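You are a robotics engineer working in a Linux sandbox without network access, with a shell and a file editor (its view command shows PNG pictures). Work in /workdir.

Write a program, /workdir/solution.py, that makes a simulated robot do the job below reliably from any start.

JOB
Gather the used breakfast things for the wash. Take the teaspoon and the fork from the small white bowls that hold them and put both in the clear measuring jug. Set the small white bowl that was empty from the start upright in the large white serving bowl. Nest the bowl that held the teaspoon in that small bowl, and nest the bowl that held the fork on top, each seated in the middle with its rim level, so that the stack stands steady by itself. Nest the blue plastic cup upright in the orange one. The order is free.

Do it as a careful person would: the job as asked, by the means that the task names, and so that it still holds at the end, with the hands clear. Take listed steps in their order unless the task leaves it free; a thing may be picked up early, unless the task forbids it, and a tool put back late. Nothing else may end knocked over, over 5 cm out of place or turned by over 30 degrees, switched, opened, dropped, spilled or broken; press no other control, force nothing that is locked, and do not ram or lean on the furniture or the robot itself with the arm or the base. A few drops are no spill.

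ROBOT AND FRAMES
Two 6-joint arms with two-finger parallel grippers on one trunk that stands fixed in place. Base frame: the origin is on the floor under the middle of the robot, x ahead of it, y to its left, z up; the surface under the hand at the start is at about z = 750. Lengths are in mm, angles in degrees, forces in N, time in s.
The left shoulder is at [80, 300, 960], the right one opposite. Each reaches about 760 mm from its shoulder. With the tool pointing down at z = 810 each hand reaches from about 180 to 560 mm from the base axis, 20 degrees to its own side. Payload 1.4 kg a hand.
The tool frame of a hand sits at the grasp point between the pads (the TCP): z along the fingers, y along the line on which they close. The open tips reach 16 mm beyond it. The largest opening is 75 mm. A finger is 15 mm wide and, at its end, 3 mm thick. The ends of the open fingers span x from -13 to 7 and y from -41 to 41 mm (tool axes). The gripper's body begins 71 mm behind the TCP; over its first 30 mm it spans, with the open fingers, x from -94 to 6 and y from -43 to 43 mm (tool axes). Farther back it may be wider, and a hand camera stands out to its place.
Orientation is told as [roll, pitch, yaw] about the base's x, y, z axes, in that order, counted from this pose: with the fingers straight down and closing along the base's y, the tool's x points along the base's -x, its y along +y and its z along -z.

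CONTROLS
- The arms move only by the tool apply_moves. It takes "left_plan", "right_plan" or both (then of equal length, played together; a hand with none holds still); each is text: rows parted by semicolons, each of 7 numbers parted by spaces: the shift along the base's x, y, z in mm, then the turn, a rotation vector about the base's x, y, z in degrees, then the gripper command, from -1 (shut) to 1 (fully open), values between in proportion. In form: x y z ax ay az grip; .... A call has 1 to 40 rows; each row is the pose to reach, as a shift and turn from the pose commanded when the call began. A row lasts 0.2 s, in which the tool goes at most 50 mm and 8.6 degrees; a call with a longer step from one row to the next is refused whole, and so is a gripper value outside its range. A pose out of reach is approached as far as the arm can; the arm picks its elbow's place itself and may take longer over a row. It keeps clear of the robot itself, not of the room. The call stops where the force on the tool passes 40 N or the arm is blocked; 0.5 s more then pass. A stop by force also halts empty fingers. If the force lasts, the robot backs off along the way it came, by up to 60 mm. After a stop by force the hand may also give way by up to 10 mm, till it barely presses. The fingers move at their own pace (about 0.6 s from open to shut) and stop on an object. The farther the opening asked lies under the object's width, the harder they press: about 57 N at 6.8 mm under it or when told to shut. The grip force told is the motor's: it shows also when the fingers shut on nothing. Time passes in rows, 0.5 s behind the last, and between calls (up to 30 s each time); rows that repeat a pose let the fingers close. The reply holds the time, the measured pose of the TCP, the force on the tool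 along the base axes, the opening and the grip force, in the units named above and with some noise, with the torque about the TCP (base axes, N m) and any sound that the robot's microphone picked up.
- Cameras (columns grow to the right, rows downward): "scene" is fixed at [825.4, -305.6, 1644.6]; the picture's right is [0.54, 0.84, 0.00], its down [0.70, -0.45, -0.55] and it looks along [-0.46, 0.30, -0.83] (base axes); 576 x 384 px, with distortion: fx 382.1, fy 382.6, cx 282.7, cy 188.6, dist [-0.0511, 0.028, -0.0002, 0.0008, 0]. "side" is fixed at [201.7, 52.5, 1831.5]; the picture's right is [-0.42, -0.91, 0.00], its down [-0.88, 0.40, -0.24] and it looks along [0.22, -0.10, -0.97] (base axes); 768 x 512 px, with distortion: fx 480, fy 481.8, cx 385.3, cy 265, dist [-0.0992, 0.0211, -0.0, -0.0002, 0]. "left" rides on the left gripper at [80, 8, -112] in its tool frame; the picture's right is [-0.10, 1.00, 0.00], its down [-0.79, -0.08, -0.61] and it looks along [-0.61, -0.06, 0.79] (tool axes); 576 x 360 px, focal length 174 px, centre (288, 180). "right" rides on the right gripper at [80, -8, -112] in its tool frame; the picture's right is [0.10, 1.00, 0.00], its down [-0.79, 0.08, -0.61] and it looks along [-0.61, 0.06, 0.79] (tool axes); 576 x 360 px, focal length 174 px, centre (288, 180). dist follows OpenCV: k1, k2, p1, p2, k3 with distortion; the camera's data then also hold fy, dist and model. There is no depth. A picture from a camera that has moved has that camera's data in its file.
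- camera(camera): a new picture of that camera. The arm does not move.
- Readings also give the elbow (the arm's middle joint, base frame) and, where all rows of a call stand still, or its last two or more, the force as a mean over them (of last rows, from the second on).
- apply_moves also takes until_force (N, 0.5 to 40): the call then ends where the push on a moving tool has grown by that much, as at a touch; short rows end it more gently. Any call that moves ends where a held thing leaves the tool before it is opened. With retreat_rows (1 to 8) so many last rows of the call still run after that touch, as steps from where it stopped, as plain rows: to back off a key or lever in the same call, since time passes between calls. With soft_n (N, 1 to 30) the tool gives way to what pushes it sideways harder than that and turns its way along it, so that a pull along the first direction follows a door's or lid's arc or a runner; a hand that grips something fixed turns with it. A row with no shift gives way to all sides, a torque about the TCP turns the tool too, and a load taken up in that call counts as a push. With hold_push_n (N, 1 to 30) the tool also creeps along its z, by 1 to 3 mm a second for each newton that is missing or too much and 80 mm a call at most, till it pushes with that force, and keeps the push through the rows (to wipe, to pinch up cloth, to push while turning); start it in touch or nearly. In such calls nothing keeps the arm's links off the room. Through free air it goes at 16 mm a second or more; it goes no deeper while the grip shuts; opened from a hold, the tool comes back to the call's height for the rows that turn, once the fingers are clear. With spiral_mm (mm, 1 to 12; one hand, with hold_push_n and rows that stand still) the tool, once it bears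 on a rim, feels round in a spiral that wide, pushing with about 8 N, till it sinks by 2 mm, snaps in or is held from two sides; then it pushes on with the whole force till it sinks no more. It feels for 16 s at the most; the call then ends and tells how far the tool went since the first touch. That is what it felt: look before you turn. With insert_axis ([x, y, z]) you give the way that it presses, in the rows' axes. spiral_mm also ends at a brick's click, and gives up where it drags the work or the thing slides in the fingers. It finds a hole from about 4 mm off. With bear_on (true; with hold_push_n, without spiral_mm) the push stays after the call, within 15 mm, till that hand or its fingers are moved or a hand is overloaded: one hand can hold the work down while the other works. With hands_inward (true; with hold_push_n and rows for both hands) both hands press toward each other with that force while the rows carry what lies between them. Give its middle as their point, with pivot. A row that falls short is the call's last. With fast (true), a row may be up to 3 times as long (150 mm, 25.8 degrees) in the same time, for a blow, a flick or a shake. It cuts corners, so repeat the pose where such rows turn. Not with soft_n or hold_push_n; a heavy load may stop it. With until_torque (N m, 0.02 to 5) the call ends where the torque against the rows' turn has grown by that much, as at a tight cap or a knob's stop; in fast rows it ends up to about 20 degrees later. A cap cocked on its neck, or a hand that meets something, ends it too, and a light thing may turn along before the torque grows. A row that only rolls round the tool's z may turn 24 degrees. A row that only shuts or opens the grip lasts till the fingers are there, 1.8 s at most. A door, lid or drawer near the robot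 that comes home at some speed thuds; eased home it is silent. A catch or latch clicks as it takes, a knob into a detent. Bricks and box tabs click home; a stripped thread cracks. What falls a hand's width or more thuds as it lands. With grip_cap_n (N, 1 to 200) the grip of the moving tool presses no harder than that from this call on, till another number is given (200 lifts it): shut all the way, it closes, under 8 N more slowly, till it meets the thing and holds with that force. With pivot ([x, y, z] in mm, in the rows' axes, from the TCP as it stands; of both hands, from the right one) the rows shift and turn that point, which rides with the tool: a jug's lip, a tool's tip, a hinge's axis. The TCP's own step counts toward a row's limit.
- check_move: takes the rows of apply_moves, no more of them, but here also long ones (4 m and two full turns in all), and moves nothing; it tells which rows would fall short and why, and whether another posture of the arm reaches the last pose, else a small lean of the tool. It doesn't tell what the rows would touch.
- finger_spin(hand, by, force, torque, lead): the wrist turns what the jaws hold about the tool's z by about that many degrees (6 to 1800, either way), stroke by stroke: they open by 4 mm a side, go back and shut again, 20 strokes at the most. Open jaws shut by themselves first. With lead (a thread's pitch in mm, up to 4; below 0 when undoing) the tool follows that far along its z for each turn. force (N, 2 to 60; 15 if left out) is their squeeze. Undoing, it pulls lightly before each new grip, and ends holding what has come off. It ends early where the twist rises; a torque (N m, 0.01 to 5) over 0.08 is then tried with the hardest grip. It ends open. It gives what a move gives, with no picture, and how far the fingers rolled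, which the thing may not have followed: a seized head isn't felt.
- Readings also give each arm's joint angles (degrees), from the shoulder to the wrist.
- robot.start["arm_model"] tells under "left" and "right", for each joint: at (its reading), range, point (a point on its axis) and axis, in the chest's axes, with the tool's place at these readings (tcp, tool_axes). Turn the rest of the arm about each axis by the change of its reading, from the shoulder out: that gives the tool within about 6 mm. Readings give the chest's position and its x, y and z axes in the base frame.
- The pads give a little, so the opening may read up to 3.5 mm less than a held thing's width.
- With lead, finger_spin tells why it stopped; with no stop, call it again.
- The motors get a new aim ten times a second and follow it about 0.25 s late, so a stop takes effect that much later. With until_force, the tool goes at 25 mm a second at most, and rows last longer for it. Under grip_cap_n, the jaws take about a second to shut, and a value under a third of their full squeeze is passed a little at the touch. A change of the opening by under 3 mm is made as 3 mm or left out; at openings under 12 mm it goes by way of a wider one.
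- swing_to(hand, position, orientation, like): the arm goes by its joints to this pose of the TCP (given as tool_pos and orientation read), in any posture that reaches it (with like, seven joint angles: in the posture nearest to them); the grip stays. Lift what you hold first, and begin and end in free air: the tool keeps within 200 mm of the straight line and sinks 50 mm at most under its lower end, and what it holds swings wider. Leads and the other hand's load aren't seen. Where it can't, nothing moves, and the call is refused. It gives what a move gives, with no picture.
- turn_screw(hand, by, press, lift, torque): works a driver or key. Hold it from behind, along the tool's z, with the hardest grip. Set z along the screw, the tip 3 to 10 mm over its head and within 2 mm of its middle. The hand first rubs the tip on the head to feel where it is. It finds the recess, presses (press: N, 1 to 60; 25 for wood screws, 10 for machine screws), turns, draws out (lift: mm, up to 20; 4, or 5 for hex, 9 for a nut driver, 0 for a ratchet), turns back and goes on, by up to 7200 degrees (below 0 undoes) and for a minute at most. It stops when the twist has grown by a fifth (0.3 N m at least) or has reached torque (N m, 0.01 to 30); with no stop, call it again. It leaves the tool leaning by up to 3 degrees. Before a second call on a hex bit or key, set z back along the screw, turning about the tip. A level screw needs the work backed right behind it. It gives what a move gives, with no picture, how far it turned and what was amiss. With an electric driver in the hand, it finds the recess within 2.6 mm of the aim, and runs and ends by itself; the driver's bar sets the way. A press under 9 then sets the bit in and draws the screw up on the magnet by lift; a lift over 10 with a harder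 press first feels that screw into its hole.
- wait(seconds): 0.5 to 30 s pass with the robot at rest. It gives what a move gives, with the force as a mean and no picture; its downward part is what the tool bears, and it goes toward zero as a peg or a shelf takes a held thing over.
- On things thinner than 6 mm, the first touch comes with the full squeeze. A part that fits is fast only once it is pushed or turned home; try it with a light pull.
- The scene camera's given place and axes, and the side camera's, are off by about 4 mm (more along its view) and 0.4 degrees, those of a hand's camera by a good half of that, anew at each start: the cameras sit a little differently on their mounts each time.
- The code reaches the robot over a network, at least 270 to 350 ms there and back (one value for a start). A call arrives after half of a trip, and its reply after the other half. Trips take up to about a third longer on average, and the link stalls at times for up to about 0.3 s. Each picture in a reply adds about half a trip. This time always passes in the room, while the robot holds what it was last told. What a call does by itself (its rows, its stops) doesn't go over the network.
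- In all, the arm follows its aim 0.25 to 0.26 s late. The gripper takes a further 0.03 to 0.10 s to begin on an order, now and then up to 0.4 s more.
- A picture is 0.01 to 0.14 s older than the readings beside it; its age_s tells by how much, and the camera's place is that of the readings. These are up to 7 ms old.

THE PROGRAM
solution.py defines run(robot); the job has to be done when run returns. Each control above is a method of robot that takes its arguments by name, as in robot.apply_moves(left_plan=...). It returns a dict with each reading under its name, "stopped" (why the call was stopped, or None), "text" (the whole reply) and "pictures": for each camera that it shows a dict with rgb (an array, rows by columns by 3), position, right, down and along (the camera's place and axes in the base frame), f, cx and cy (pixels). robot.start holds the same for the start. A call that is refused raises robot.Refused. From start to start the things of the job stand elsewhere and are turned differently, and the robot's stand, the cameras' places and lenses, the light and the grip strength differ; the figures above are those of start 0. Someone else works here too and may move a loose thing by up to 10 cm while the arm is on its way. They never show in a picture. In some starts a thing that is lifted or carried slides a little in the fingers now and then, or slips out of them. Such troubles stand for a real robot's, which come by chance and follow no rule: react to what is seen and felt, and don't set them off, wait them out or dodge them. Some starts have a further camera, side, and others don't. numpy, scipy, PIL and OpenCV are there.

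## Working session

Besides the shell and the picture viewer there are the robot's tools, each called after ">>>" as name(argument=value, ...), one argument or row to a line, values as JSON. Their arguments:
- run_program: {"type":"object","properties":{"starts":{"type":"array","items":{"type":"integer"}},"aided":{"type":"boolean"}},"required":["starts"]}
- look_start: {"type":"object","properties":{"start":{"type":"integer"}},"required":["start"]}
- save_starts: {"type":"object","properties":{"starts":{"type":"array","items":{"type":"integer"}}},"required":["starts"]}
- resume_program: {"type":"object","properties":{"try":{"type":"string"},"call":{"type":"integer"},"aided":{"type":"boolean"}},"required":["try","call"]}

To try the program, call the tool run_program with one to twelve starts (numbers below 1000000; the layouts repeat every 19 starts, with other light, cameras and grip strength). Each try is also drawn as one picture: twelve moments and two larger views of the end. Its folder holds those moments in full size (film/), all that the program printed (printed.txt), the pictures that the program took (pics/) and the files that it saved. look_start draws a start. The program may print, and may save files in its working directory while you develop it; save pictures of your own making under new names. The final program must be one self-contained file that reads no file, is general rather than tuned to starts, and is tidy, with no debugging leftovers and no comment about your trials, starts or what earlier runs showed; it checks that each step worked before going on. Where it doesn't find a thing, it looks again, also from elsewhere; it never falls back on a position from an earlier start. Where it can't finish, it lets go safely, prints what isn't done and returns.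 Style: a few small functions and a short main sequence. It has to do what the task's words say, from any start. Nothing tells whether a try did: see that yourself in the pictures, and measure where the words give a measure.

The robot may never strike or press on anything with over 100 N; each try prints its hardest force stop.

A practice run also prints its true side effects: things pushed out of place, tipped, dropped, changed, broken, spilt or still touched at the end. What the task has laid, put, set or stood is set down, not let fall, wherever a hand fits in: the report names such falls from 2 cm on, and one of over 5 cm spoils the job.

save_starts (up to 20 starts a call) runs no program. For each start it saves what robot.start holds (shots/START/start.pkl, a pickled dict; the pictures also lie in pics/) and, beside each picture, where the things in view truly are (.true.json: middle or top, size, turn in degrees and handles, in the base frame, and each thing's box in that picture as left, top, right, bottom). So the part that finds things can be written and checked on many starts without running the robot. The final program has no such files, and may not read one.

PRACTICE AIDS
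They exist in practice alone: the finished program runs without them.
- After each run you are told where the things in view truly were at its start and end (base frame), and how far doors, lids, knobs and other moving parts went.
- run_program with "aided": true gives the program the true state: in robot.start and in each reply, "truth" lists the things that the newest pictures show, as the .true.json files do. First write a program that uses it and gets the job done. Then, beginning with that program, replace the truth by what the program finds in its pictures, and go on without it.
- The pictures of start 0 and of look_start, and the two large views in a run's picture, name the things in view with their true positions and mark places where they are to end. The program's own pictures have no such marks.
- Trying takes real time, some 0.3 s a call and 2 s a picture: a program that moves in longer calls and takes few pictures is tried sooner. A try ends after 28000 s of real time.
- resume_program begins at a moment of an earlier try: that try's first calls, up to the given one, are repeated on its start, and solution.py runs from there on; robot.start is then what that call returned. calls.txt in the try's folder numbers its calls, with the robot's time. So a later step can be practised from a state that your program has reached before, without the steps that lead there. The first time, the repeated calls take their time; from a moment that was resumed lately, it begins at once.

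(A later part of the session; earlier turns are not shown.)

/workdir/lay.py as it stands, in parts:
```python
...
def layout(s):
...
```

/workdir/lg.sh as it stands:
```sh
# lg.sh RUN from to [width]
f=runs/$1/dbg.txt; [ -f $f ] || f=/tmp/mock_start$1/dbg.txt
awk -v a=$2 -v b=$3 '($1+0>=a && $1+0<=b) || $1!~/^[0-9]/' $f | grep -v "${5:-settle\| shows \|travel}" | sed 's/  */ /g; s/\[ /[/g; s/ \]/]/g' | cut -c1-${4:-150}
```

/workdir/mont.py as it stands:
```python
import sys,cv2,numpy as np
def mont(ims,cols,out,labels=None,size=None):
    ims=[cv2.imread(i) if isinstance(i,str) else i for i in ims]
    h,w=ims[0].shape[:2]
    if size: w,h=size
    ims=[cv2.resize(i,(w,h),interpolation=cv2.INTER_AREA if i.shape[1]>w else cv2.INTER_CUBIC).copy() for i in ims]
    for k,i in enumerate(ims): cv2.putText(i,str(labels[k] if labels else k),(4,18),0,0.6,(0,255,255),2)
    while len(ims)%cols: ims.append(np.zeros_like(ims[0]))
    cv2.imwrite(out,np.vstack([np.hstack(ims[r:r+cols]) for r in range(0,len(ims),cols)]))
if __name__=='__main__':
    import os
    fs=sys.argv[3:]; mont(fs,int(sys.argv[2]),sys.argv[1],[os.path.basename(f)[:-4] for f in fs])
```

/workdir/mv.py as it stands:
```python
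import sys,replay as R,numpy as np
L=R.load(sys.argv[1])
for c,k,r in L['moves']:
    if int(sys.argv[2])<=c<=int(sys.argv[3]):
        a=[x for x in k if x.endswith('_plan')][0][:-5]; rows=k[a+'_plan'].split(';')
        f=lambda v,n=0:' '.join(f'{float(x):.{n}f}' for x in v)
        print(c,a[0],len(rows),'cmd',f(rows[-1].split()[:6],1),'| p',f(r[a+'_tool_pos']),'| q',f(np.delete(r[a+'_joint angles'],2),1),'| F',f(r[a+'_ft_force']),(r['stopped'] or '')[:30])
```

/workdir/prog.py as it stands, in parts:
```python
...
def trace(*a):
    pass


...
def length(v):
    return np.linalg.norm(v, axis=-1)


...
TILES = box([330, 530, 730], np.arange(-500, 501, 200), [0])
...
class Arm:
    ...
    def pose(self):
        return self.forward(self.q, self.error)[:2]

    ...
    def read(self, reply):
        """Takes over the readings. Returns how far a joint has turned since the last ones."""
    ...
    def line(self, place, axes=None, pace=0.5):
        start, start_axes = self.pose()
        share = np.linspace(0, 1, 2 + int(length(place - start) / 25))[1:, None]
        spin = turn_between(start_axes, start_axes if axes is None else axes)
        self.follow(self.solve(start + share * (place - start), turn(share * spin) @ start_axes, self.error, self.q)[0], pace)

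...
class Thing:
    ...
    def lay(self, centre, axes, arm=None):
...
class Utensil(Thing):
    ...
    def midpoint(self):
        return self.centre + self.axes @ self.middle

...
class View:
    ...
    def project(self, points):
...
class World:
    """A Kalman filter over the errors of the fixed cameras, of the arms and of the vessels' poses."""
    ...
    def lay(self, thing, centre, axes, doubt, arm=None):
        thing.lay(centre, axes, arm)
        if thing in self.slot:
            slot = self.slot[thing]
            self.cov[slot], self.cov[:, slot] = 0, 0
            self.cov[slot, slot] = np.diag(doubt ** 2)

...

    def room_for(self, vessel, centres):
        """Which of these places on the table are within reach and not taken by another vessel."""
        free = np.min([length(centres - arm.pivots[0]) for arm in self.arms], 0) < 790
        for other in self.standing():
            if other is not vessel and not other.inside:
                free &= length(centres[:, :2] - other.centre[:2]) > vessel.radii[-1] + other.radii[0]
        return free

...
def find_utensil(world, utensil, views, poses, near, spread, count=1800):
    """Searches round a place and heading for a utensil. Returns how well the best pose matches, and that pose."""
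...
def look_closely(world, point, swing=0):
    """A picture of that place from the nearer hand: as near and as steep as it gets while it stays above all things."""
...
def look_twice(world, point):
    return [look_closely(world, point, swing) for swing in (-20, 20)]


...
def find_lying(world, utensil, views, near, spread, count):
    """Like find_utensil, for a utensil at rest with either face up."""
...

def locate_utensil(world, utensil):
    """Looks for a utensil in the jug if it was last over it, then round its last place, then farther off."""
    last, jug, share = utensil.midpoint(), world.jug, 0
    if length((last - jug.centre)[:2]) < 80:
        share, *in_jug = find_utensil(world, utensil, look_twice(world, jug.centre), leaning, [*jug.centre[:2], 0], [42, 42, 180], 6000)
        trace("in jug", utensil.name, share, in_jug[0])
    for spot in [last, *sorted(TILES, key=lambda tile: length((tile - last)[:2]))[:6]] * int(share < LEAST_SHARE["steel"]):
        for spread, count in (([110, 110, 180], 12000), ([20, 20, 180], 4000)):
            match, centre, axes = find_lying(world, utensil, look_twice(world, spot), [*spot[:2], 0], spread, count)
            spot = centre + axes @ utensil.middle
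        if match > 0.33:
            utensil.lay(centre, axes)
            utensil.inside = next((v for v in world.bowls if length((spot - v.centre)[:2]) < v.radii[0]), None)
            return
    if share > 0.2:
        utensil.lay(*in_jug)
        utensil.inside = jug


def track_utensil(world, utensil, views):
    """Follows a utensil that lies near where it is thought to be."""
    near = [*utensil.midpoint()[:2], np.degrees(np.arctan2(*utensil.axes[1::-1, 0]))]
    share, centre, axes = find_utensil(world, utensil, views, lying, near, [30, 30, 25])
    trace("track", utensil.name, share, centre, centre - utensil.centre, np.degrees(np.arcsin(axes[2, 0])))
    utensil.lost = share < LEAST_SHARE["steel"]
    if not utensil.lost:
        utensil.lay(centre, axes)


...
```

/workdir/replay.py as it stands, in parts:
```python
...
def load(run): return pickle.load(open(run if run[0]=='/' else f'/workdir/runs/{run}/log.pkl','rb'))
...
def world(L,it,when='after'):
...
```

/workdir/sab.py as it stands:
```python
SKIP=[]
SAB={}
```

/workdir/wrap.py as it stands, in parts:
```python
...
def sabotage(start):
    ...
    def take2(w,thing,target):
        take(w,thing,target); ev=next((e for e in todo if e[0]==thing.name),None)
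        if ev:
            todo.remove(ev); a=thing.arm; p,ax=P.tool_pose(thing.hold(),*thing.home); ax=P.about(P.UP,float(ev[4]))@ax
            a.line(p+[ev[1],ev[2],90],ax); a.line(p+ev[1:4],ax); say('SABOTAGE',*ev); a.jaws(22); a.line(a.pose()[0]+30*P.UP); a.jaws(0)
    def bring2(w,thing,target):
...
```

```bash
cd /workdir; cat replay.py | head -60; ./lg.sh 026_start41 156 180 170 settle; grep -h "in jug" runs/02[1-6]_start*/dbg.txt | awk '{print $4,$5}' | sort | awk '{a[$1]=a[$1]" "$2} END{for(k in a) print k,a[k]}'
```

```text
# offline helpers on logged runs (020 on)
import pickle,cv2,numpy as np,prog as P
from mont import mont
np.set_printoptions(precision=1,suppress=True,linewidth=220,legacy='1.25')
def load(run): return pickle.load(open(run if run[0]=='/' else f'/workdir/runs/{run}/log.pkl','rb'))
class Fake:
    def __init__(s,L):
        s.start=dict(L['start']); s.start['pictures']={k:v for k,v in s.start['pictures'].items() if L['side'] or k!='side'}; s.pics={}
    def camera(s,camera): return {'pictures':s.pics}
def world(L,it,when='after'):
    w=P.World(Fake(L)); S=it[when]; T=w.vessels+w.cutlery; w.cov=S['cov'].astype(float)
    for a,(q,o,seen) in zip(w.arms,S['arms']): a.q,a.opening,a.seen_at=q,o,seen
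    for t,(laid,arm,inside,seat,lost) in zip(T,S['things']):
        t.laid,t.arm,t.inside,t.lost=laid,None if arm is None else w.arms[arm],None if inside is None else T[inside],lost
        if t.arm: t.arm.load=t
        if seat is not None: t.seat=seat
    w.adopt(S['state'].copy(),[]); views=[]
    for v in it['views']:
        w.robot.pics={v['cam']:dict(v['pic'],rgb=cv2.imdecode(v['pic']['rgb'],1))}
        views.append(w.picture(next(m for m in w.stands+w.arms if m.name==v['cam'])))
    return w,views
def draw(w,v,k=2,mask=False):
    im=np.uint8(np.clip(v.rgb[...,::-1],0,255))
    if mask: im[v.clear<.5]//=2
    im=cv2.resize(im,None,fx=k,fy=k,interpolation=cv2.INTER_CUBIC)
    for t in w.vessels+w.cutlery:
        if t.lost: continue
        pts=t.surface() if t in w.cutlery else np.vstack([t.surface(24)[:24],P.outline(v,t,24)[0]])
        for p in (v.project(pts)+.5)*k-.5:
            if abs(p).max()<4000: cv2.circle(im,tuple(np.int32(p.round())),2,(255,0,255) if t in w.vessels else (0,0,255) if t.name=='fork' else (0,255,0),-1)
    return im
if __name__=='__main__':
    # replay.py RUN out cols call[:cam] ...
    import sys
    L=load(sys.argv[1]); ims=[]; lab=[]
    for c in sys.argv[4:]:
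        n,_,cam=c.partition(':'); it=min(L['items'],key=lambda it:abs(it['call']-int(n))); w,views=world(L,it)
        for v in views:
            if v.mount.name.startswith(cam) and (cam or v is views[0]): ims.append(draw(w,v)); lab.append(f"{it['call']} {v.mount.name}")
    cols=int(sys.argv[3]); W=min(1000,1500//cols); mont(ims,cols,sys.argv[2],lab,(W,W*360//576))
156 look le [564.3 -28.4 888.1] d [-0.9 -0.7 0.2] o 2.5 0.70 sc 0.87
156 off 0.00 [-1.5 -0.5 1.7] [-36.6 41.8] 1.00
163 travel [0. 0. 0.] 74.2 0.00
166 T teasp[558,-39,805] y147 t131 z748
168 look sc 0.88 le 0.82 ri 0.86
168 shows serving bowl 0.77 2.8 1.00
168 shows empty bowl 0.85 2.9 1.00
168 shows fork's bowl 0.83 3.0 1.00
168 shows teaspoon's bowl 0.82 3.0 1.00
168 shows blue cup 0.71 2.9 1.00
168 shows orange cup 0.49 2.4 1.00
168 shows jug 0.43 2.6 1.02
168 closely 30 280
168 travel [0. 0. 0.] 58.7 0.00
171 look ri [501.1 -34.2 958.3] d [-1. -2.9 -1.4] o 19.8 0.77
171 closely 30 280
171 travel [0. 0. 0.] 48.0 0.00
174 look ri [519.8 -70.7 961.] d [-1.4 1.7 0.4] o 19.8 0.88
174 in jug teaspoon 0.24 [568.1 -69.4 861.3]
174 closely 25 260
174 travel [-50. 0. 40.] 53.6 0.00
177 look ri [519.4 -29.7 951.5] d [-0.1 0.1 -1.] o 19.8 0.79
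177 closely 25 280
177 travel [0. 0. 0.] 41.9 0.00
180 look ri [523.3 -60.3 963.8] d [-0.6 0.1 -0.] o 19.8 0.86
180 faces teaspoon 0.32 [650.3 -29.5 894.6] 0.34 [642.3 -36.7 903.4]
180 closely 35 280
180 travel [0. 0. 0.] 45.7 0.00
teaspoon  0.24 0.26 0.27 0.28 0.29 0.30 0.30 0.32 0.32 0.33 0.33 0.34 0.34 0.35 0.35 0.35 0.38 0.39 0.42
fork  0.27 0.28 0.29 0.29 0.30 0.31 0.31 0.31 0.32 0.32 0.34 0.35 0.35 0.35 0.38 0.38 0.42
```

```bash
cd /workdir; python3 - <<'E'
from replay import *
L=load('026_start41')
ims=[]
for c in (171,174):
    it=min(L['items'],key=lambda it:abs(it['call']-c)); w,views=world(L,it); v=views[0]
    im=np.uint8(np.clip(cv2.imdecode(it['views'][0]['pic']['rgb'],1)[...,::-1],0,255))
    p=v.project(w.jug.centre-[0,0,60]).astype(int)
    crop=im[max(0,p[1]-90):p[1]+90,p[0]-90:p[0]+90]
    ims.append(cv2.resize(crop,(720,720),interpolation=cv2.INTER_CUBIC))
    print([t for t in it['views'][0]['truth'] if t['name'] in('teaspoon','fork')])
cv2.imwrite('viz/j41.png',np.hstack(ims))
E
```

```text
[{'name': 'teaspoon', 'centre': [558.0, -39.0, 805.0], 'size': [140.0, 29.0, 14.0], 'yaw': 147.0, 'tilt': 131, 'foot_top_z': [748.0, 862.0], 'handles': [[570.0, -47.0, 819.0]]}, {'name': 'fork', 'centre': [569.0, -20.0, 836.0], 'size': [195.0, 25.0, 22.0], 'yaw': -149.0, 'tilt': 62, 'foot_top_z': [745.0, 927.0], 'handles': [[583.0, -12.0, 859.0]]}]
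[{'name': 'teaspoon', 'centre': [558.0, -39.0, 805.0], 'size': [140.0, 29.0, 14.0], 'yaw': 147.0, 'tilt': 131, 'foot_top_z': [748.0, 862.0], 'handles': [[570.0, -47.0, 819.0]]}, {'name': 'fork', 'centre': [569.0, -20.0, 836.0], 'size': [195.0, 25.0, 22.0], 'yaw': -149.0, 'tilt': 62, 'foot_top_z': [745.0, 927.0], 'handles': [[583.0, -12.0, 859.0]]}]
```

View /workdir/viz/j41.png

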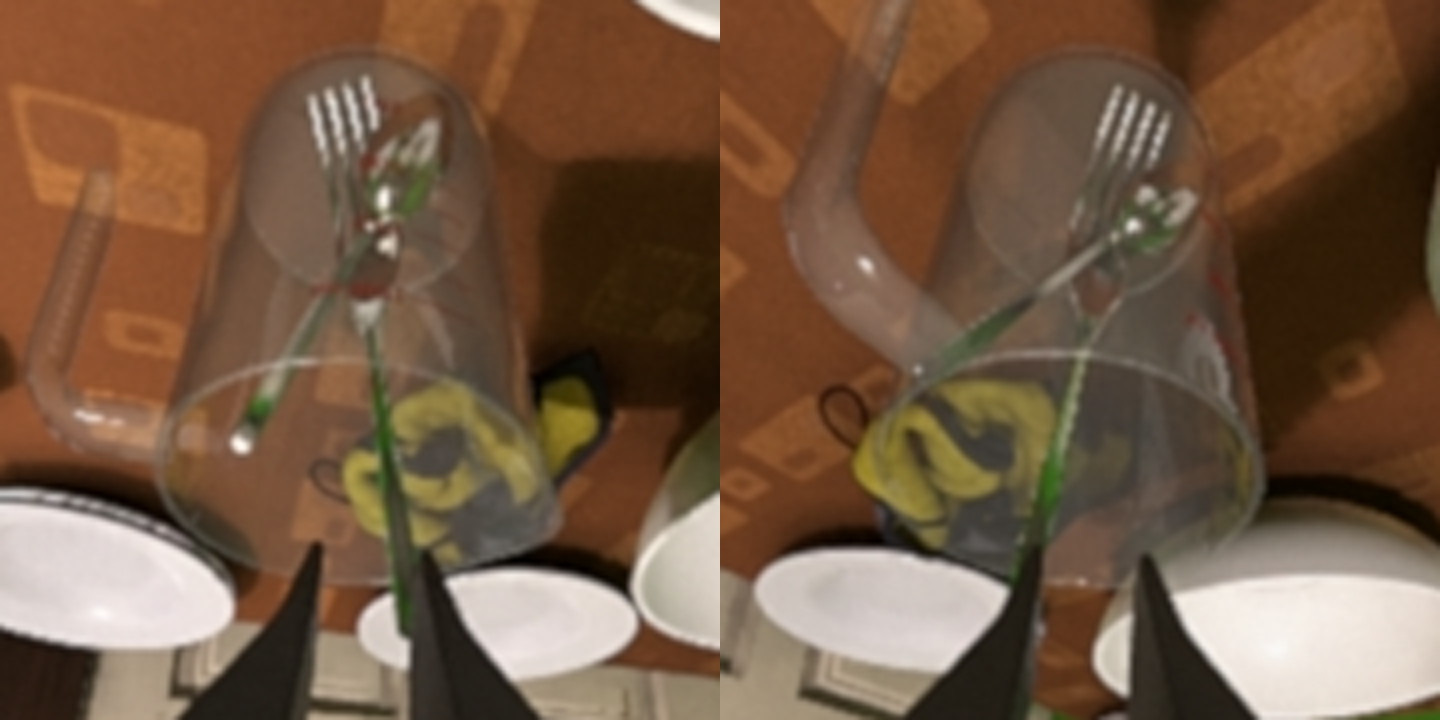

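```bash
cd /workdir; cat > an44.py <<'E'
# null / true distribution for the in-jug search
from replay import *
import glob,re,sys
for d in sorted(glob.glob('runs/02[3-6]_start*'))[int(sys.argv[1])::2]:
    run=d.split('/')[1]; txt=open(d+'/dbg.txt').read()
    try: L=load(run)
    except Exception: continue
    out=[]
    for m in re.finditer(r'^(\d+) in jug (\w+) ([\d.]+)',txt,re.M):
        c=int(m[1]); k=next(i for i,it in enumerate(L['items']) if it['call']==c)
        w,v2=world(L,L['items'][k]); w1,v1=world(L,L['items'][k-1]); views=v1+v2
        spoon,fork=w.cutlery; near=[*w.jug.centre[:2],0]
        tr={t['name']:t for it in L['items'][k-1:k+1] for t in it['views'][0]['truth']}
        injug=lambda n: n in tr and np.hypot(*(np.array(tr[n]['centre'][:2])-w.jug.centre[:2]))<60
        if m[2]=='fork':
            s,*pose=P.find_utensil(w,fork,views,P.leaning,near,[42,42,180],6000); fork.lay(*pose)
            s2,*pose=P.find_utensil(w,spoon,views,P.leaning,near,[42,42,180],6000)
            out.append(f"fork {s:.2f}{'T' if injug('fork') else 'F'} spoon {s2:.2f}{'T' if injug('teaspoon') else 'F'}")
        else:
            s2,*pose=P.find_utensil(w,spoon,views,P.leaning,near,[42,42,180],6000)
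            out.append(f"spoon {s2:.2f}{'T' if injug('teaspoon') else 'F'}")
    print(run,' | '.join(out),flush=True)
E
(OMP_NUM_THREADS=1 python3 an44.py 0 > a.txt 2>&1 &  OMP_NUM_THREADS=1 python3 an44.py 1 > b.txt 2>&1; wait); sort a.txt b.txt
```

```text
023_start11 
023_start12 
023_start13 
023_start14 
023_start15 
023_start16 
023_start17 
024_start13 spoon 0.42T
024_start17 fork 0.34T spoon 0.14F | spoon 0.30T
024_start2 fork 0.35T spoon 0.02F | spoon 0.30T
024_start3 spoon 0.27T
024_start7 fork 0.42T spoon 0.09F | spoon 0.36T
024_start9 fork 0.38T spoon 0.15F | spoon 0.35T
025_start18 fork 0.38T spoon 0.10F | spoon 0.32T
025_start20 fork 0.32T spoon 0.05F | spoon 0.33T
025_start23 fork 0.31T spoon 0.09F | spoon 0.38T
025_start24 fork 0.33T spoon 0.08F | spoon 0.28T
025_start31 fork 0.28T spoon 0.09F | spoon 0.30T
025_start33 fork 0.30T spoon 0.14F | spoon 0.32T
025_start36 fork 0.28T spoon 0.05F | spoon 0.32T
026_start36 fork 0.31T spoon 0.14F | spoon 0.29T
026_start40 fork 0.35T spoon 0.07F | spoon 0.39T
026_start41 fork 0.30T spoon 0.12F | spoon 0.24T
026_start44 fork 0.27T spoon 0.08F | spoon 0.34T
026_start46 fork 0.35T spoon 0.11F | spoon 0.35T
026_start49 fork 0.31T spoon 0.12F | spoon 0.34T
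```

```bash
cd /workdir; grep -h "lifted" runs/026_start*/dbg.txt | cut -c1-70 | tr '\n' ';'; echo; ./lg.sh 026_start46 186 232 170 "settle\|shows\|travel"; python3 mv.py 026_start46 188 195; sed -n 188,196p runs/026_start46/calls.txt | cut -c1-200
```

```text
217 lifted 0.91 [-3.3  0.1 -0.3] 3.8;283 lifted 0.96 [-3.5 -2.6 -0.4] 4.1;349 lifted 0.91 [-3.3  2.7  0.6] 4.9;421 lifted 0.71 [-3.8 -4.6 -2.8] 2.1;197 lifted 0.94 [-4.6 -0.7  1. ] 2.1;262 lifted 0.88 [-3.9  1.9  1.8] 2.8;323 lifted 0.93 [-4.2  1.5  0.6] 3.5;380 lifted 0.88 [-1.3 -2.3 -2. ] 2.5;260 lifted 0.88 [-4.7  2.7  0.3] 1.14;321 lifted 0.93 [-4.7 -1.4  1.4] 2.6;378 lifted 0.92 [-3.1 -0.4  1.2] 4.0;435 lifted 0.89 [ 0.1 -1.2 -3.4] 0.89;196 lifted 0.82 [-3.3 -0.5 -1.3] 3.6;253 lifted 0.95 [-4.1  3.   2.7] 3.2;310 lifted 0.86 [-5.   2.5 -0.3] 6.8;370 lifted 0.90 [-1.8 -0.7 -1.1] 0.24;194 lifted 0.90 [ 8.5 -3.6 16.4] 15.1;231 lifted 0.94 [ 0.8  8.4 -1.3] 0.34;288 lifted 0.92 [-1.3  7.9  2.1] 2.3;349 lifted 0.90 [-1.5  7.6 -0. ] 6.2;406 lifted 0.87 [-3.5 -3.6 -0.2] 1.12;191 lifted 0.87 [-2.7 -2.9 -0.3] 4.1;252 lifted 0.90 [-4.1  3.3  0.3] 2.5;309 lifted 0.91 [-3.7  2.4  2. ] 3.8;370 lifted 0.96 [-0.7  1.  -2.5] 0.71;
186 look le [374. 210.2 831.3] d [-0.5 -0.1 0.3] o 36.1 0.84
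188 to 0 [0.9 -0.7 1.1]
189 look le [373.9 204.3 816.] d [-0.3 0.3 -0.1] o 36.1 0.89
189 at [0.8 -0.3 1.]
193 T cerea[340,144,792] y-88 t15 z731
194 look le [377.1 203.3 859.1] d [0.5 -0.4 -1.] o 2.7 0.78 h0.93 sc 0.83 h0.82
194 lifted 0.90 [8.5 -3.6 16.4] 15.1
205 TROUBLE the empty bowl slid in the fingers
212 T cerea[327,137,784] y-92 t0 z750
214 look sc 0.84 le 0.81 ri 0.88
214 state empty bowl [-221.8 -14.2 -32.7] [-0.4 0.2]
214 grip left 13.2 [75.9 0.8 -1.9] -16.7
217 look le [240. 179.3 888.1] d [-1.2 -6.9 3.1] o 35.3 0.93
219 to 45 [-0.3 -0.4 1.]
220 look le [253.6 178.6 858.6] d [-0.6 -0.4 0.9] o 35.3 0.92
222 to 18 [0.7 0.8 -0.1]
223 look le [262.2 175.9 832.] d [-0. -0.2 1.1] o 35.3 0.95
225 to 0 [0.2 -1.3 -0.4]
226 look le [266.2 171.5 813.8] d [-0.4 -0.2 0.1] o 35.3 0.94
226 at [-0.2 -1.3 -0.4]
230 T cerea[318,150,824] y-85 t0 z789
231 look le [251.6 177.5 853.3] d [-0.1 -1.5 -0.5] o 9.9 0.82 h0.97 sc 0.83 h0.89
231 lifted 0.94 [0.8 8.4 -1.3] 0.34
188 l 1 cmd 0.0 0.0 0.0 0.0 0.0 0.0 | p 373 198 814 | q 10.5 27.6 110.7 37.6 69.8 -19.8 | F -0 1 2 
190 l 2 cmd 0.0 0.0 0.0 0.0 0.0 0.0 | p 370 197 813 | q 10.4 27.5 111.1 37.5 69.1 -19.8 | F -2 1 3 
191 l 5 cmd 7.1 -1.4 57.8 -0.4 -1.9 0.0 | p 376 197 858 | q 10.7 23.0 105.9 46.5 70.2 -19.7 | F -0 -0 -5 
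192 l 1 cmd 0.0 0.0 0.0 0.0 0.0 0.0 | p 376 197 858 | q 10.7 23.0 105.9 46.4 70.2 -19.7 | F -0 0 -5 
195 l 10 cmd -0.3 10.0 -22.3 -12.5 11.4 -2.8 | p 385 208 843 | q 3.7 34.6 96.0 56.2 57.4 -30.9 | F -5 -0 -1 
188 310.9 s apply_moves
189 311.2 s camera
190 313.1 s apply_moves
191 314.9 s apply_moves
192 316.0 s apply_moves
193 316.3 s camera
194 316.9 s camera
195 320.7 s apply_moves
196 321.8 s apply_moves
```

```bash
cd /workdir; grep -B1 -h "lifted" runs/026_start46/dbg.txt | cut -c1-120; python3 replay.py 026_start46 viz/r46.png 2 189 194 226 231
```

```text
194    look le [377.1 203.3 859.1] d [ 0.5 -0.4 -1. ] o 2.7 0.78 h0.93 sc 0.83 h0.82
194 lifted 0.90 [ 8.5 -3.6 16.4] 15.1
--
231    look le [251.6 177.5 853.3] d [-0.1 -1.5 -0.5] o 9.9 0.82 h0.97 sc 0.83 h0.89
231 lifted 0.94 [ 0.8  8.4 -1.3] 0.34
--
288    look le [380.4  -7.5 848.5] d [-0.3 -0.6 -1.3] o 4.6 0.87 h0.92 sc 0.85 h0.62
288 lifted 0.92 [-1.3  7.9  2.1] 2.3
--
349    look le [ 331.3 -191.7  840.9] d [-0.8  0.1 -0.5] o 4.2 0.79 h0.86 sc 0.86 h0.92
349 lifted 0.90 [-1.5  7.6 -0. ] 6.2
--
406    look ri [ 514.7 -443.8  893.5] d [-0.7 -0.7  0.5] o 4.6 0.69 h0.75 sc 0.83 h0.97
406 lifted 0.87 [-3.5 -3.6 -0.2] 1.12
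```

View /workdir/viz/r46.png

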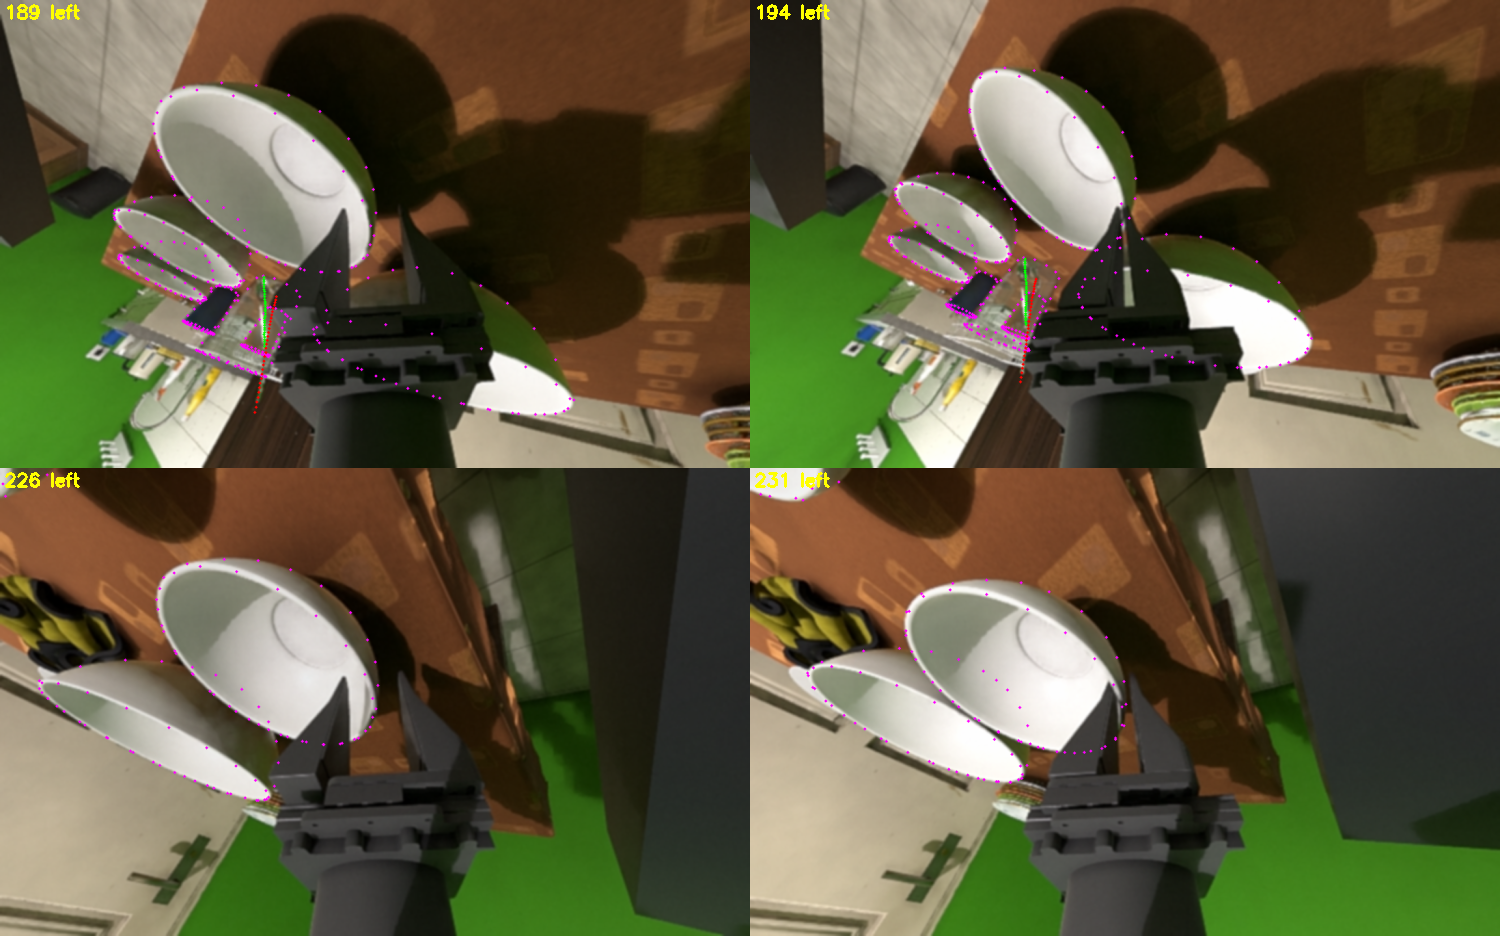

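```bash
cd /workdir; python3 - <<'E'
s=open('prog.py').read()
a=s.index('def locate_utensil('); b=s.index('def track_utensil(')
s=s[:a]+'''def locate_in_jug(world, utensil):
    jug, views = world.jug, []
    for swings in ((-20, 20), (45, 0, -45)):
        views += [look_closely(world, jug.centre, swing) for swing in swings]
        share, centre, axes = find_utensil(world, utensil, views, leaning, [*jug.centre[:2], 0], [42, 42, 180], 6000)
        trace("in jug", utensil.name, share, centre)
        if share > 0.19:
            utensil.lay(centre, axes)
            utensil.inside = jug
            return


def locate_utensil(world, utensil):
    """Looks for a utensil in the jug if it was last over it, then round its last place, then farther off."""
    last = utensil.midpoint()
    if length((last - world.jug.centre)[:2]) < 80:
        locate_in_jug(world, utensil)
    for spot in [last, *sorted(TILES, key=lambda tile: length((tile - last)[:2]))[:6]]:
        if not utensil.lost:
            return
        for spread, count in (([110, 110, 180], 12000), ([20, 20, 180], 4000)):
            share, centre, axes = find_lying(world, utensil, look_twice(world, spot), [*spot[:2], 0], spread, count)
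            spot = centre + axes @ utensil.middle
        if share > 0.33 and world.in_reach(centre):
            utensil.lay(centre, axes)
            utensil.inside = next((v for v in world.bowls if length((spot - v.centre)[:2]) < v.radii[0]), None)


'''+s[b:]
s=s.replace('''    def room_for(self, vessel, centres):
        """Which of these places on the table are within reach and not taken by another vessel."""
        free = np.min([length(centres - arm.pivots[0]) for arm in self.arms], 0) < 790
''','''    def in_reach(self, points):
        return np.min([length(points - arm.pivots[0]) for arm in self.arms], 0) < 770

    def room_for(self, vessel, centres):
        """Which of these places on the table are within reach and not taken by another vessel."""
        free = self.in_reach(centres)
''')
open('prog.py','w').write(s)
w=open('wrap.py').read()
w=w.replace("a.line(p+[ev[1],ev[2],90],ax); a.line(p+ev[1:4],ax)","a.line(a.pose()[0]+max(0,ev[3]-50)*P.UP+(60*P.UP if abs(ev[1])+abs(ev[2])>100 else 0)); h=max(a.pose()[0][2]-p[2],ev[3]); a.line(p+[ev[1],ev[2],h],ax); a.line(p+ev[1:4],ax)")
open('wrap.py','w').write(w)
E
python3 - <<'E'
import sys; sys.path.insert(0,'/workdir')
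import prog as P, pickle, numpy as np
class R: pass
r=R(); r.start=pickle.load(open('/workdir/shots/0/start.pkl','rb'))
w=P.World(r); print([a.pivots[0] for a in w.arms])
E
grep -h "" truth_all.txt | head -3 | cut -c1-300; cat lay.py | head -20
```

```text
[array([ 60. , 300.1, 919.3]), array([  60. , -299.9,  919.3])]
-- 0
   cereal bowl [330, 30, 784] [150, 148, 68] -90.0   
   cereal bowl [330, 240, 784] [150, 148, 68] -90.0   
import json,glob,pickle,numpy as np
def layout(s):
    T={}
    for f in glob.glob(f'/workdir/shots/{s}/pics/*.true.json'):
        for t in json.load(open(f))['things']:
            if 'centre' in t: T[(t['name'],tuple(t['centre']))]=t
    T=list(T.values()); o={}
    b=sorted([t['centre'][:2] for t in T if t['name']=='cereal bowl'],key=lambda c:c[1])
    o['fork bowl'],o['spoon bowl'],o['empty bowl']=map(np.array,b)
    g=lambda n:[t for t in T if t['name']==n]
    o['serving']=np.array(g('serving bowl')[0]['centre'][:2]); j=g('measuring jug')[0]; y=np.radians(j['yaw'])
    o['jug']=np.array(j['centre'][:2])-15*np.array([np.cos(y),np.sin(y)]); o['jug yaw']=j['yaw']
    o['cups']=[np.array(t['centre'][:2]) for t in g('plastic cup')]
    return o
```

```bash
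cd /workdir; cat > sab.py <<'E'
SKIP=[]
SAB={42:[('fork',-130,0,60,0)],
43:[('teaspoon',0,0,50,0),('blue cup',0,0,30,0)],
45:[('fork',110,60,110,30)],
47:[('teaspoon',0,210,70,0)],
48:[('empty bowl',0,0,35,0),("fork's bowl",-20,60,60,0)],
50:[("teaspoon's bowl",232,220,60,0)]}
E
python3 -c "
from lay import layout
for s in (42,43,45,47,48,50): print(s, {k:(v.tolist() if hasattr(v,'tolist') else v) for k,v in layout(s%19).items() if k!='cups'})
"; python3 -c "import ast;ast.parse(open('/workdir/prog.py').read())"
```

```text
42 {'fork bowl': [400.0, -180.0], 'spoon bowl': [380.0, 30.0], 'empty bowl': [380.0, 240.0], 'serving': [600.0, 250.0], 'jug': [560.0, -30.0], 'jug yaw': -90.0}
43 {'fork bowl': [450.0, -130.0], 'spoon bowl': [430.0, 80.0], 'empty bowl': [430.0, 290.0], 'serving': [650.0, 300.0], 'jug': [627.0091375947136, -39.47650754946248], 'jug yaw': -2.0}
45 {'fork bowl': [400.0, -130.0], 'spoon bowl': [380.0, 80.0], 'empty bowl': [380.0, 290.0], 'serving': [600.0, 300.0], 'jug': [560.0, 20.0], 'jug yaw': -90.0}
47 {'fork bowl': [450.0, -130.0], 'spoon bowl': [430.0, 80.0], 'empty bowl': [430.0, 290.0], 'serving': [650.0, 300.0], 'jug': [590.7382139034407, 35.00228457265413], 'jug yaw': 89.0}
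48 {'fork bowl': [400.0, -280.0], 'spoon bowl': [380.0, -70.0], 'empty bowl': [380.0, 140.0], 'serving': [600.0, 150.0], 'jug': [552.5234924505376, -118.99086240528644], 'jug yaw': 92.0}
50 {'fork bowl': [450.0, -230.0], 'spoon bowl': [430.0, -20.0], 'empty bowl': [430.0, 190.0], 'serving': [650.0, 200.0], 'jug': [656.815325108927, -113.34651697560346], 'jug yaw': 171.0}
```

>>> run_program(
  starts=[42,43,45,47,48,50],
  aided=true,
)

```text
start 42: the program ran to its end; ended at 1573 s after 887 calls; force stops 0; side effects: fork on the floor; picture: runs/027_start42/film.png
truly, at the start (base frame, mm): teaspoon middle [380.0, 29.0, 814.0], turned -90.0 degrees; measuring jug middle [560.0, -45.0, 822.0], turned -90.0 degrees; fork middle [400.0, -180.0, 828.0], turned -90.0 degrees; cereal bowl middle [380.0, 240.0, 784.0], turned -90.0 degrees; serving bowl middle [600.0, 250.0, 800.0], turned -90.0 degrees; cereal bowl middle [380.0, 30.0, 784.0], turned -90.0 degrees; cereal bowl top [380.0, 240.0, 758.0], turned -90.0 degrees; cereal bowl middle [400.0, -180.0, 784.0], turned -90.0 degrees; bowl top [380.0, 30.0, 758.0], turned -90.0 degrees; plastic cup middle [567.0, -257.0, 800.0], turned 34.0 degrees; plastic beaker top [670.0, -180.0, 754.0], turned -90.0 degrees; tumbler middle [610.0, -475.0, 796.0], turned -90.0 degrees; plastic cup middle [670.0, -180.0, 800.0], turned -90.0 degrees; tumbler middle [622.0, -568.0, 796.0], turned -90.0 degrees; microfibre cloth middle [715.0, 64.0, 768.0], its own corners [[606.0, 96.0, 755.0], [715.0, 60.0, 753.0], [763.0, 23.0, 753.0], [717.0, 60.0, 791.0]], 31% lying open
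truly, at the end (base frame, mm): teaspoon middle [565.0, -33.0, 809.0], turned 156.0 degrees; measuring jug middle [560.0, -44.0, 822.0], turned -90.0 degrees; fork middle [218.0, -172.0, 36.0], turned -58.0 degrees; cereal bowl middle [601.0, 251.0, 792.0], turned -34.0 degrees; serving bowl middle [600.0, 250.0, 800.0], turned -90.0 degrees; cereal bowl middle [601.0, 251.0, 817.0], turned -21.0 degrees; cereal bowl middle [602.0, 252.0, 841.0], turned -75.0 degrees; bowl top [601.0, 250.0, 791.0], turned -21.0 degrees; plastic cup middle [671.0, -178.0, 844.0], turned 6.0 degrees; plastic beaker top [671.0, -178.0, 754.0], turned -93.0 degrees; tumbler middle [610.0, -475.0, 796.0], turned -90.0 degrees
Not done: the fork into the jug.
calls 887 BAD 6 stops 0 | 74  fork is not in the fingers 115  fork is not in the fingers 156  fork is not in the fingers 197  fork is not in the fingers 238  fork is not in the fingers 274  fork is not in the fingers 676  fork is not in the fingers 717  fork is not in the fingers 758

start 43: the program ran to its end; ended at 938 s after 572 calls; force stops 0; side effects: none; picture: runs/027_start43/film.png
truly, at the start (base frame, mm): teaspoon middle [430.0, 79.0, 814.0], turned -90.0 degrees; measuring jug middle [642.0, -40.0, 822.0], turned -2.0 degrees; fork middle [450.0, -130.0, 828.0], turned -90.0 degrees; cereal bowl middle [430.0, 290.0, 784.0], turned -90.0 degrees; serving bowl middle [650.0, 300.0, 800.0], turned -90.0 degrees; cereal bowl middle [430.0, 80.0, 784.0], turned -90.0 degrees; cereal bowl top [430.0, 290.0, 758.0], turned -90.0 degrees; cereal bowl middle [450.0, -130.0, 784.0], turned -90.0 degrees; bowl top [430.0, 80.0, 758.0], turned -90.0 degrees; plastic cup middle [581.0, -238.0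, 800.0], turned -179.0 degrees; plastic beaker top [706.0, -166.0, 754.0], turned 70.0 degrees; tumbler middle [660.0, -425.0, 796.0], turned -90.0 degrees; plastic cup middle [706.0, -166.0, 800.0], turned 70.0 degrees; tumbler middle [672.0, -518.0, 796.0], turned -90.0 degrees; microfibre cloth middle [765.0, 114.0, 768.0], its own corners [[656.0, 146.0, 755.0], [765.0, 110.0, 753.0], [813.0, 73.0, 753.0], [767.0, 110.0, 791.0]], 31% lying open
truly, at the end (base frame, mm): teaspoon middle [617.0, -82.0, 806.0], turned 153.0 degrees; measuring jug middle [634.0, -70.0, 822.0], turned -2.0 degrees; fork middle [630.0, -65.0, 835.0], turned -155.0 degrees; cereal bowl middle [653.0, 301.0, 792.0], turned -92.0 degrees; serving bowl middle [650.0, 300.0, 800.0], turned -90.0 degrees; cereal bowl middle [654.0, 300.0, 817.0], turned 25.0 degrees; cereal bowl top [653.0, 301.0, 766.0], turned -92.0 degrees; cereal bowl middle [657.0, 301.0, 841.0], turned -72.0 degrees; bowl top [654.0, 300.0, 791.0], turned 25.0 degrees; plastic cup middle [708.0, -166.0, 844.0], turned 116.0 degrees; plastic beaker top [708.0, -166.0, 754.0], turned 70.0 degrees
calls 572 BAD 0 stops 0 | 147  teaspoon is not in the fingers 185  teaspoon is not where it was 223  hand does not get to the teaspoon 506  blue cup is not in the fingers

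start 45: the program ran to its end; ended at 820 s after 537 calls; force stops 0; side effects: none; picture: runs/027_start45/film.png
truly, at the start (base frame, mm): teaspoon middle [380.0, 79.0, 814.0], turned -90.0 degrees; measuring jug middle [560.0, 5.0, 822.0], turned -90.0 degrees; fork middle [400.0, -130.0, 828.0], turned -90.0 degrees; cereal bowl middle [380.0, 290.0, 784.0], turned -90.0 degrees; serving bowl middle [600.0, 300.0, 800.0], turned -90.0 degrees; cereal bowl middle [380.0, 80.0, 784.0], turned -90.0 degrees; cereal bowl top [380.0, 290.0, 758.0], turned -90.0 degrees; cereal bowl middle [400.0, -130.0, 784.0], turned -90.0 degrees; bowl top [380.0, 80.0, 758.0], turned -90.0 degrees; plastic cup middle [541.0, -255.0, 800.0], turned -136.0 degrees; plastic beaker top [657.0, -161.0, 754.0], turned 110.0 degrees; tumbler middle [610.0, -425.0, 796.0], turned -90.0 degrees; plastic cup middle [657.0, -161.0, 800.0], turned 110.0 degrees; tumbler middle [622.0, -518.0, 796.0], turned -90.0 degrees; microfibre cloth middle [715.0, 114.0, 768.0], its own corners [[606.0, 146.0, 755.0], [715.0, 110.0, 753.0], [763.0, 73.0, 753.0], [717.0, 110.0, 791.0]], 31% lying open
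truly, at the end (base frame, mm): teaspoon middle [575.0, 15.0, 814.0], turned 148.0 degrees; measuring jug middle [560.0, 5.0, 822.0], turned -90.0 degrees; fork middle [529.0, -64.0, 761.0], turned -61.0 degrees; cereal bowl middle [602.0, 302.0, 792.0], turned -20.0 degrees; serving bowl middle [600.0, 300.0, 800.0], turned -90.0 degrees; cereal bowl middle [603.0, 298.0, 817.0], turned -21.0 degrees; cereal bowl middle [605.0, 299.0, 841.0], turned -38.0 degrees; bowl top [603.0, 298.0, 791.0], turned -21.0 degrees; plastic cup middle [657.0, -161.0, 844.0], turned 162.0 degrees; plastic beaker top [657.0, -161.0, 754.0], turned 110.0 degrees; tumbler middle [610.0, -425.0, 796.0], turned -90.0 degrees
Not done: the fork into the jug.
calls 537 BAD 0 stops 0 | 74  fork is not in the fingers 92  fork is out of reach 98  fork is out of reach 102  fork is out of reach 106  fork is out of reach 110  fork is out of reach 369  fork's bowl slid in the fingers 517  fork is out of reach 521  fork is out of reach 525  fork is

start 47: the program ran to its end; ended at 1009 s after 567 calls; force stops 1, the hardest at 40 N; side effects: none; picture: runs/027_start47/film.png
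truly, at the start (base frame, mm): teaspoon middle [430.0, 79.0, 814.0], turned -90.0 degrees; measuring jug middle [591.0, 50.0, 822.0], turned 89.0 degrees; fork middle [450.0, -130.0, 828.0], turned -90.0 degrees; cereal bowl middle [430.0, 290.0, 784.0], turned -90.0 degrees; serving bowl middle [650.0, 300.0, 800.0], turned -90.0 degrees; cereal bowl middle [430.0, 80.0, 784.0], turned -90.0 degrees; cereal bowl top [430.0, 290.0, 758.0], turned -90.0 degrees; cereal bowl middle [450.0, -130.0, 784.0], turned -90.0 degrees; bowl top [430.0, 80.0, 758.0], turned -90.0 degrees; plastic cup middle [570.0, -291.0, 800.0], turned 28.0 degrees; plastic beaker top [711.0, -192.0, 754.0], turned -87.0 degrees; tumbler middle [660.0, -425.0, 796.0], turned -90.0 degrees; plastic cup middle [711.0, -192.0, 800.0], turned -87.0 degrees; tumbler middle [672.0, -518.0, 796.0], turned -90.0 degrees; microfibre cloth middle [765.0, 114.0, 768.0], its own corners [[656.0, 146.0, 755.0], [765.0, 110.0, 753.0], [813.0, 73.0, 753.0], [767.0, 110.0, 791.0]], 31% lying open
truly, at the end (base frame, mm): teaspoon middle [615.0, 242.0, 811.0], turned -95.0 degrees; measuring jug middle [591.0, 50.0, 822.0], turned 89.0 degrees; fork middle [598.0, 44.0, 835.0], turned -141.0 degrees; cereal bowl middle [646.0, 293.0, 792.0], turned -97.0 degrees; serving bowl middle [650.0, 300.0, 800.0], turned -90.0 degrees; cereal bowl middle [648.0, 296.0, 818.0], turned -67.0 degrees; cereal bowl top [646.0, 293.0, 766.0], turned -97.0 degrees; cereal bowl middle [648.0, 296.0, 843.0], turned -74.0 degrees; bowl top [647.0, 295.0, 792.0], turned -67.0 degrees; plastic cup middle [711.0, -192.0, 845.0], turned 51.0 degrees; plastic beaker top [711.0, -192.0, 754.0], turned -85.0 degrees
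Not done: the teaspoon into the jug.
calls 567 BAD 0 stops 1 | 141  teaspoon is not in the fingers 175  teaspoon is not where it was 202 TROUBLE stopped in row 1 (left hand): the fo 225  teaspoon is not in the fingers 277  teaspoon is not in the fingers 298  teaspoon is out of reach 552  teaspoon is out of reach 555  teas

start 48: the program ran to its end; ended at 873 s after 580 calls; force stops 0; side effects: none; picture: runs/027_start48/film.png
truly, at the start (base frame, mm): teaspoon middle [380.0, -71.0, 814.0], turned -90.0 degrees; measuring jug middle [552.0, -104.0, 822.0], turned 92.0 degrees; fork middle [400.0, -280.0, 828.0], turned -90.0 degrees; cereal bowl middle [380.0, 140.0, 784.0], turned -90.0 degrees; serving bowl middle [600.0, 150.0, 800.0], turned -90.0 degrees; cereal bowl middle [380.0, -70.0, 784.0], turned -90.0 degrees; cereal bowl top [380.0, 140.0, 758.0], turned -90.0 degrees; cereal bowl middle [400.0, -280.0, 784.0], turned -90.0 degrees; bowl top [380.0, -70.0, 758.0], turned -90.0 degrees; plastic cup middle [538.0, -326.0, 800.0], turned 53.0 degrees; plastic beaker top [670.0, -280.0, 754.0], turned -90.0 degrees; plastic cup middle [670.0, -280.0, 800.0], turned -90.0 degrees; tumbler middle [610.0, -575.0, 796.0], turned -90.0 degrees; hanging loop middle [754.0, -104.0, 753.0]; microfibre cloth middle [715.0, -36.0, 768.0], its own corners [[606.0, -4.0, 755.0], [715.0, -40.0, 753.0], [763.0, -77.0, 753.0], [717.0, -40.0, 791.0]], 31% lying open; tumbler middle [622.0, -668.0, 796.0], turned -90.0 degrees
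truly, at the end (base frame, mm): teaspoon middle [550.0, -108.0, 810.0], turned -148.0 degrees; measuring jug middle [552.0, -104.0, 822.0], turned 92.0 degrees; fork middle [563.0, -115.0, 835.0], turned -162.0 degrees; cereal bowl middle [601.0, 147.0, 792.0], turned -26.0 degrees; serving bowl middle [600.0, 150.0, 800.0], turned -90.0 degrees; cereal bowl middle [601.0, 145.0, 817.0], turned -36.0 degrees; cereal bowl middle [603.0, 144.0, 841.0], turned -89.0 degrees; bowl top [601.0, 145.0, 791.0], turned -36.0 degrees; plastic cup middle [672.0, -279.0, 846.0], turned 1.0 degrees; plastic beaker top [672.0, -279.0, 754.0], turned -89.0 degrees
calls 580 BAD 0 stops 1 | 227  empty bowl is not in the fingers 332  teaspoon's bowl is not in the fingers 437  fork's bowl is not in the fingers

start 50: the program ran to its end; ended at 1220 s after 650 calls; force stops 0; side effects: fork was dropped, not set down; picture: runs/027_start50/film.png
truly, at the start (base frame, mm): teaspoon middle [430.0, -21.0, 814.0], turned -90.0 degrees; measuring jug middle [642.0, -111.0, 822.0], turned 171.0 degrees; fork middle [450.0, -230.0, 828.0], turned -90.0 degrees; cereal bowl middle [430.0, 190.0, 784.0], turned -90.0 degrees; serving bowl middle [650.0, 200.0, 800.0], turned -90.0 degrees; cereal bowl middle [430.0, -20.0, 784.0], turned -90.0 degrees; cereal bowl top [430.0, 190.0, 758.0], turned -90.0 degrees; cereal bowl middle [450.0, -230.0, 784.0], turned -90.0 degrees; bowl top [430.0, -20.0, 758.0], turned -90.0 degrees; plastic cup middle [583.0, -243.0, 800.0], turned -15.0 degrees; plastic beaker top [711.0, -272.0, 754.0], turned 96.0 degrees; plastic cup middle [711.0, -272.0, 800.0], turned 96.0 degrees; tumbler middle [660.0, -525.0, 796.0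], turned -90.0 degrees; tumbler middle [672.0, -618.0, 796.0], turned -90.0 degrees
truly, at the end (base frame, mm): teaspoon middle [670.0, -108.0, 813.0], turned 178.0 degrees; measuring jug middle [642.0, -112.0, 822.0], turned 169.0 degrees; fork middle [769.0, -13.0, 765.0], turned 128.0 degrees; cereal bowl middle [650.0, 199.0, 792.0], turned -89.0 degrees; serving bowl middle [650.0, 200.0, 800.0], turned -90.0 degrees; cereal bowl middle [653.0, 199.0, 817.0], turned -77.0 degrees; cereal bowl top [650.0, 199.0, 766.0], turned -89.0 degrees; cereal bowl middle [656.0, 198.0, 841.0], turned -60.0 degrees; bowl top [653.0, 199.0, 791.0], turned -77.0 degrees; plastic cup middle [711.0, -272.0, 846.0], turned -17.0 degrees; plastic beaker top [711.0, -272.0, 754.0], turned 95.0 degrees
Not done: the fork into the jug.
calls 650 BAD 2 stops 1 | 72  fork is not in the fingers 182  fork is not to be seen 214  fork is out of reach 219  fork is out of reach 222  fork is out of reach 225  fork is out of reach 304  empty bowl is not where it was 414  teaspoon's bowl is not in the fingers 635  fork is out o
```

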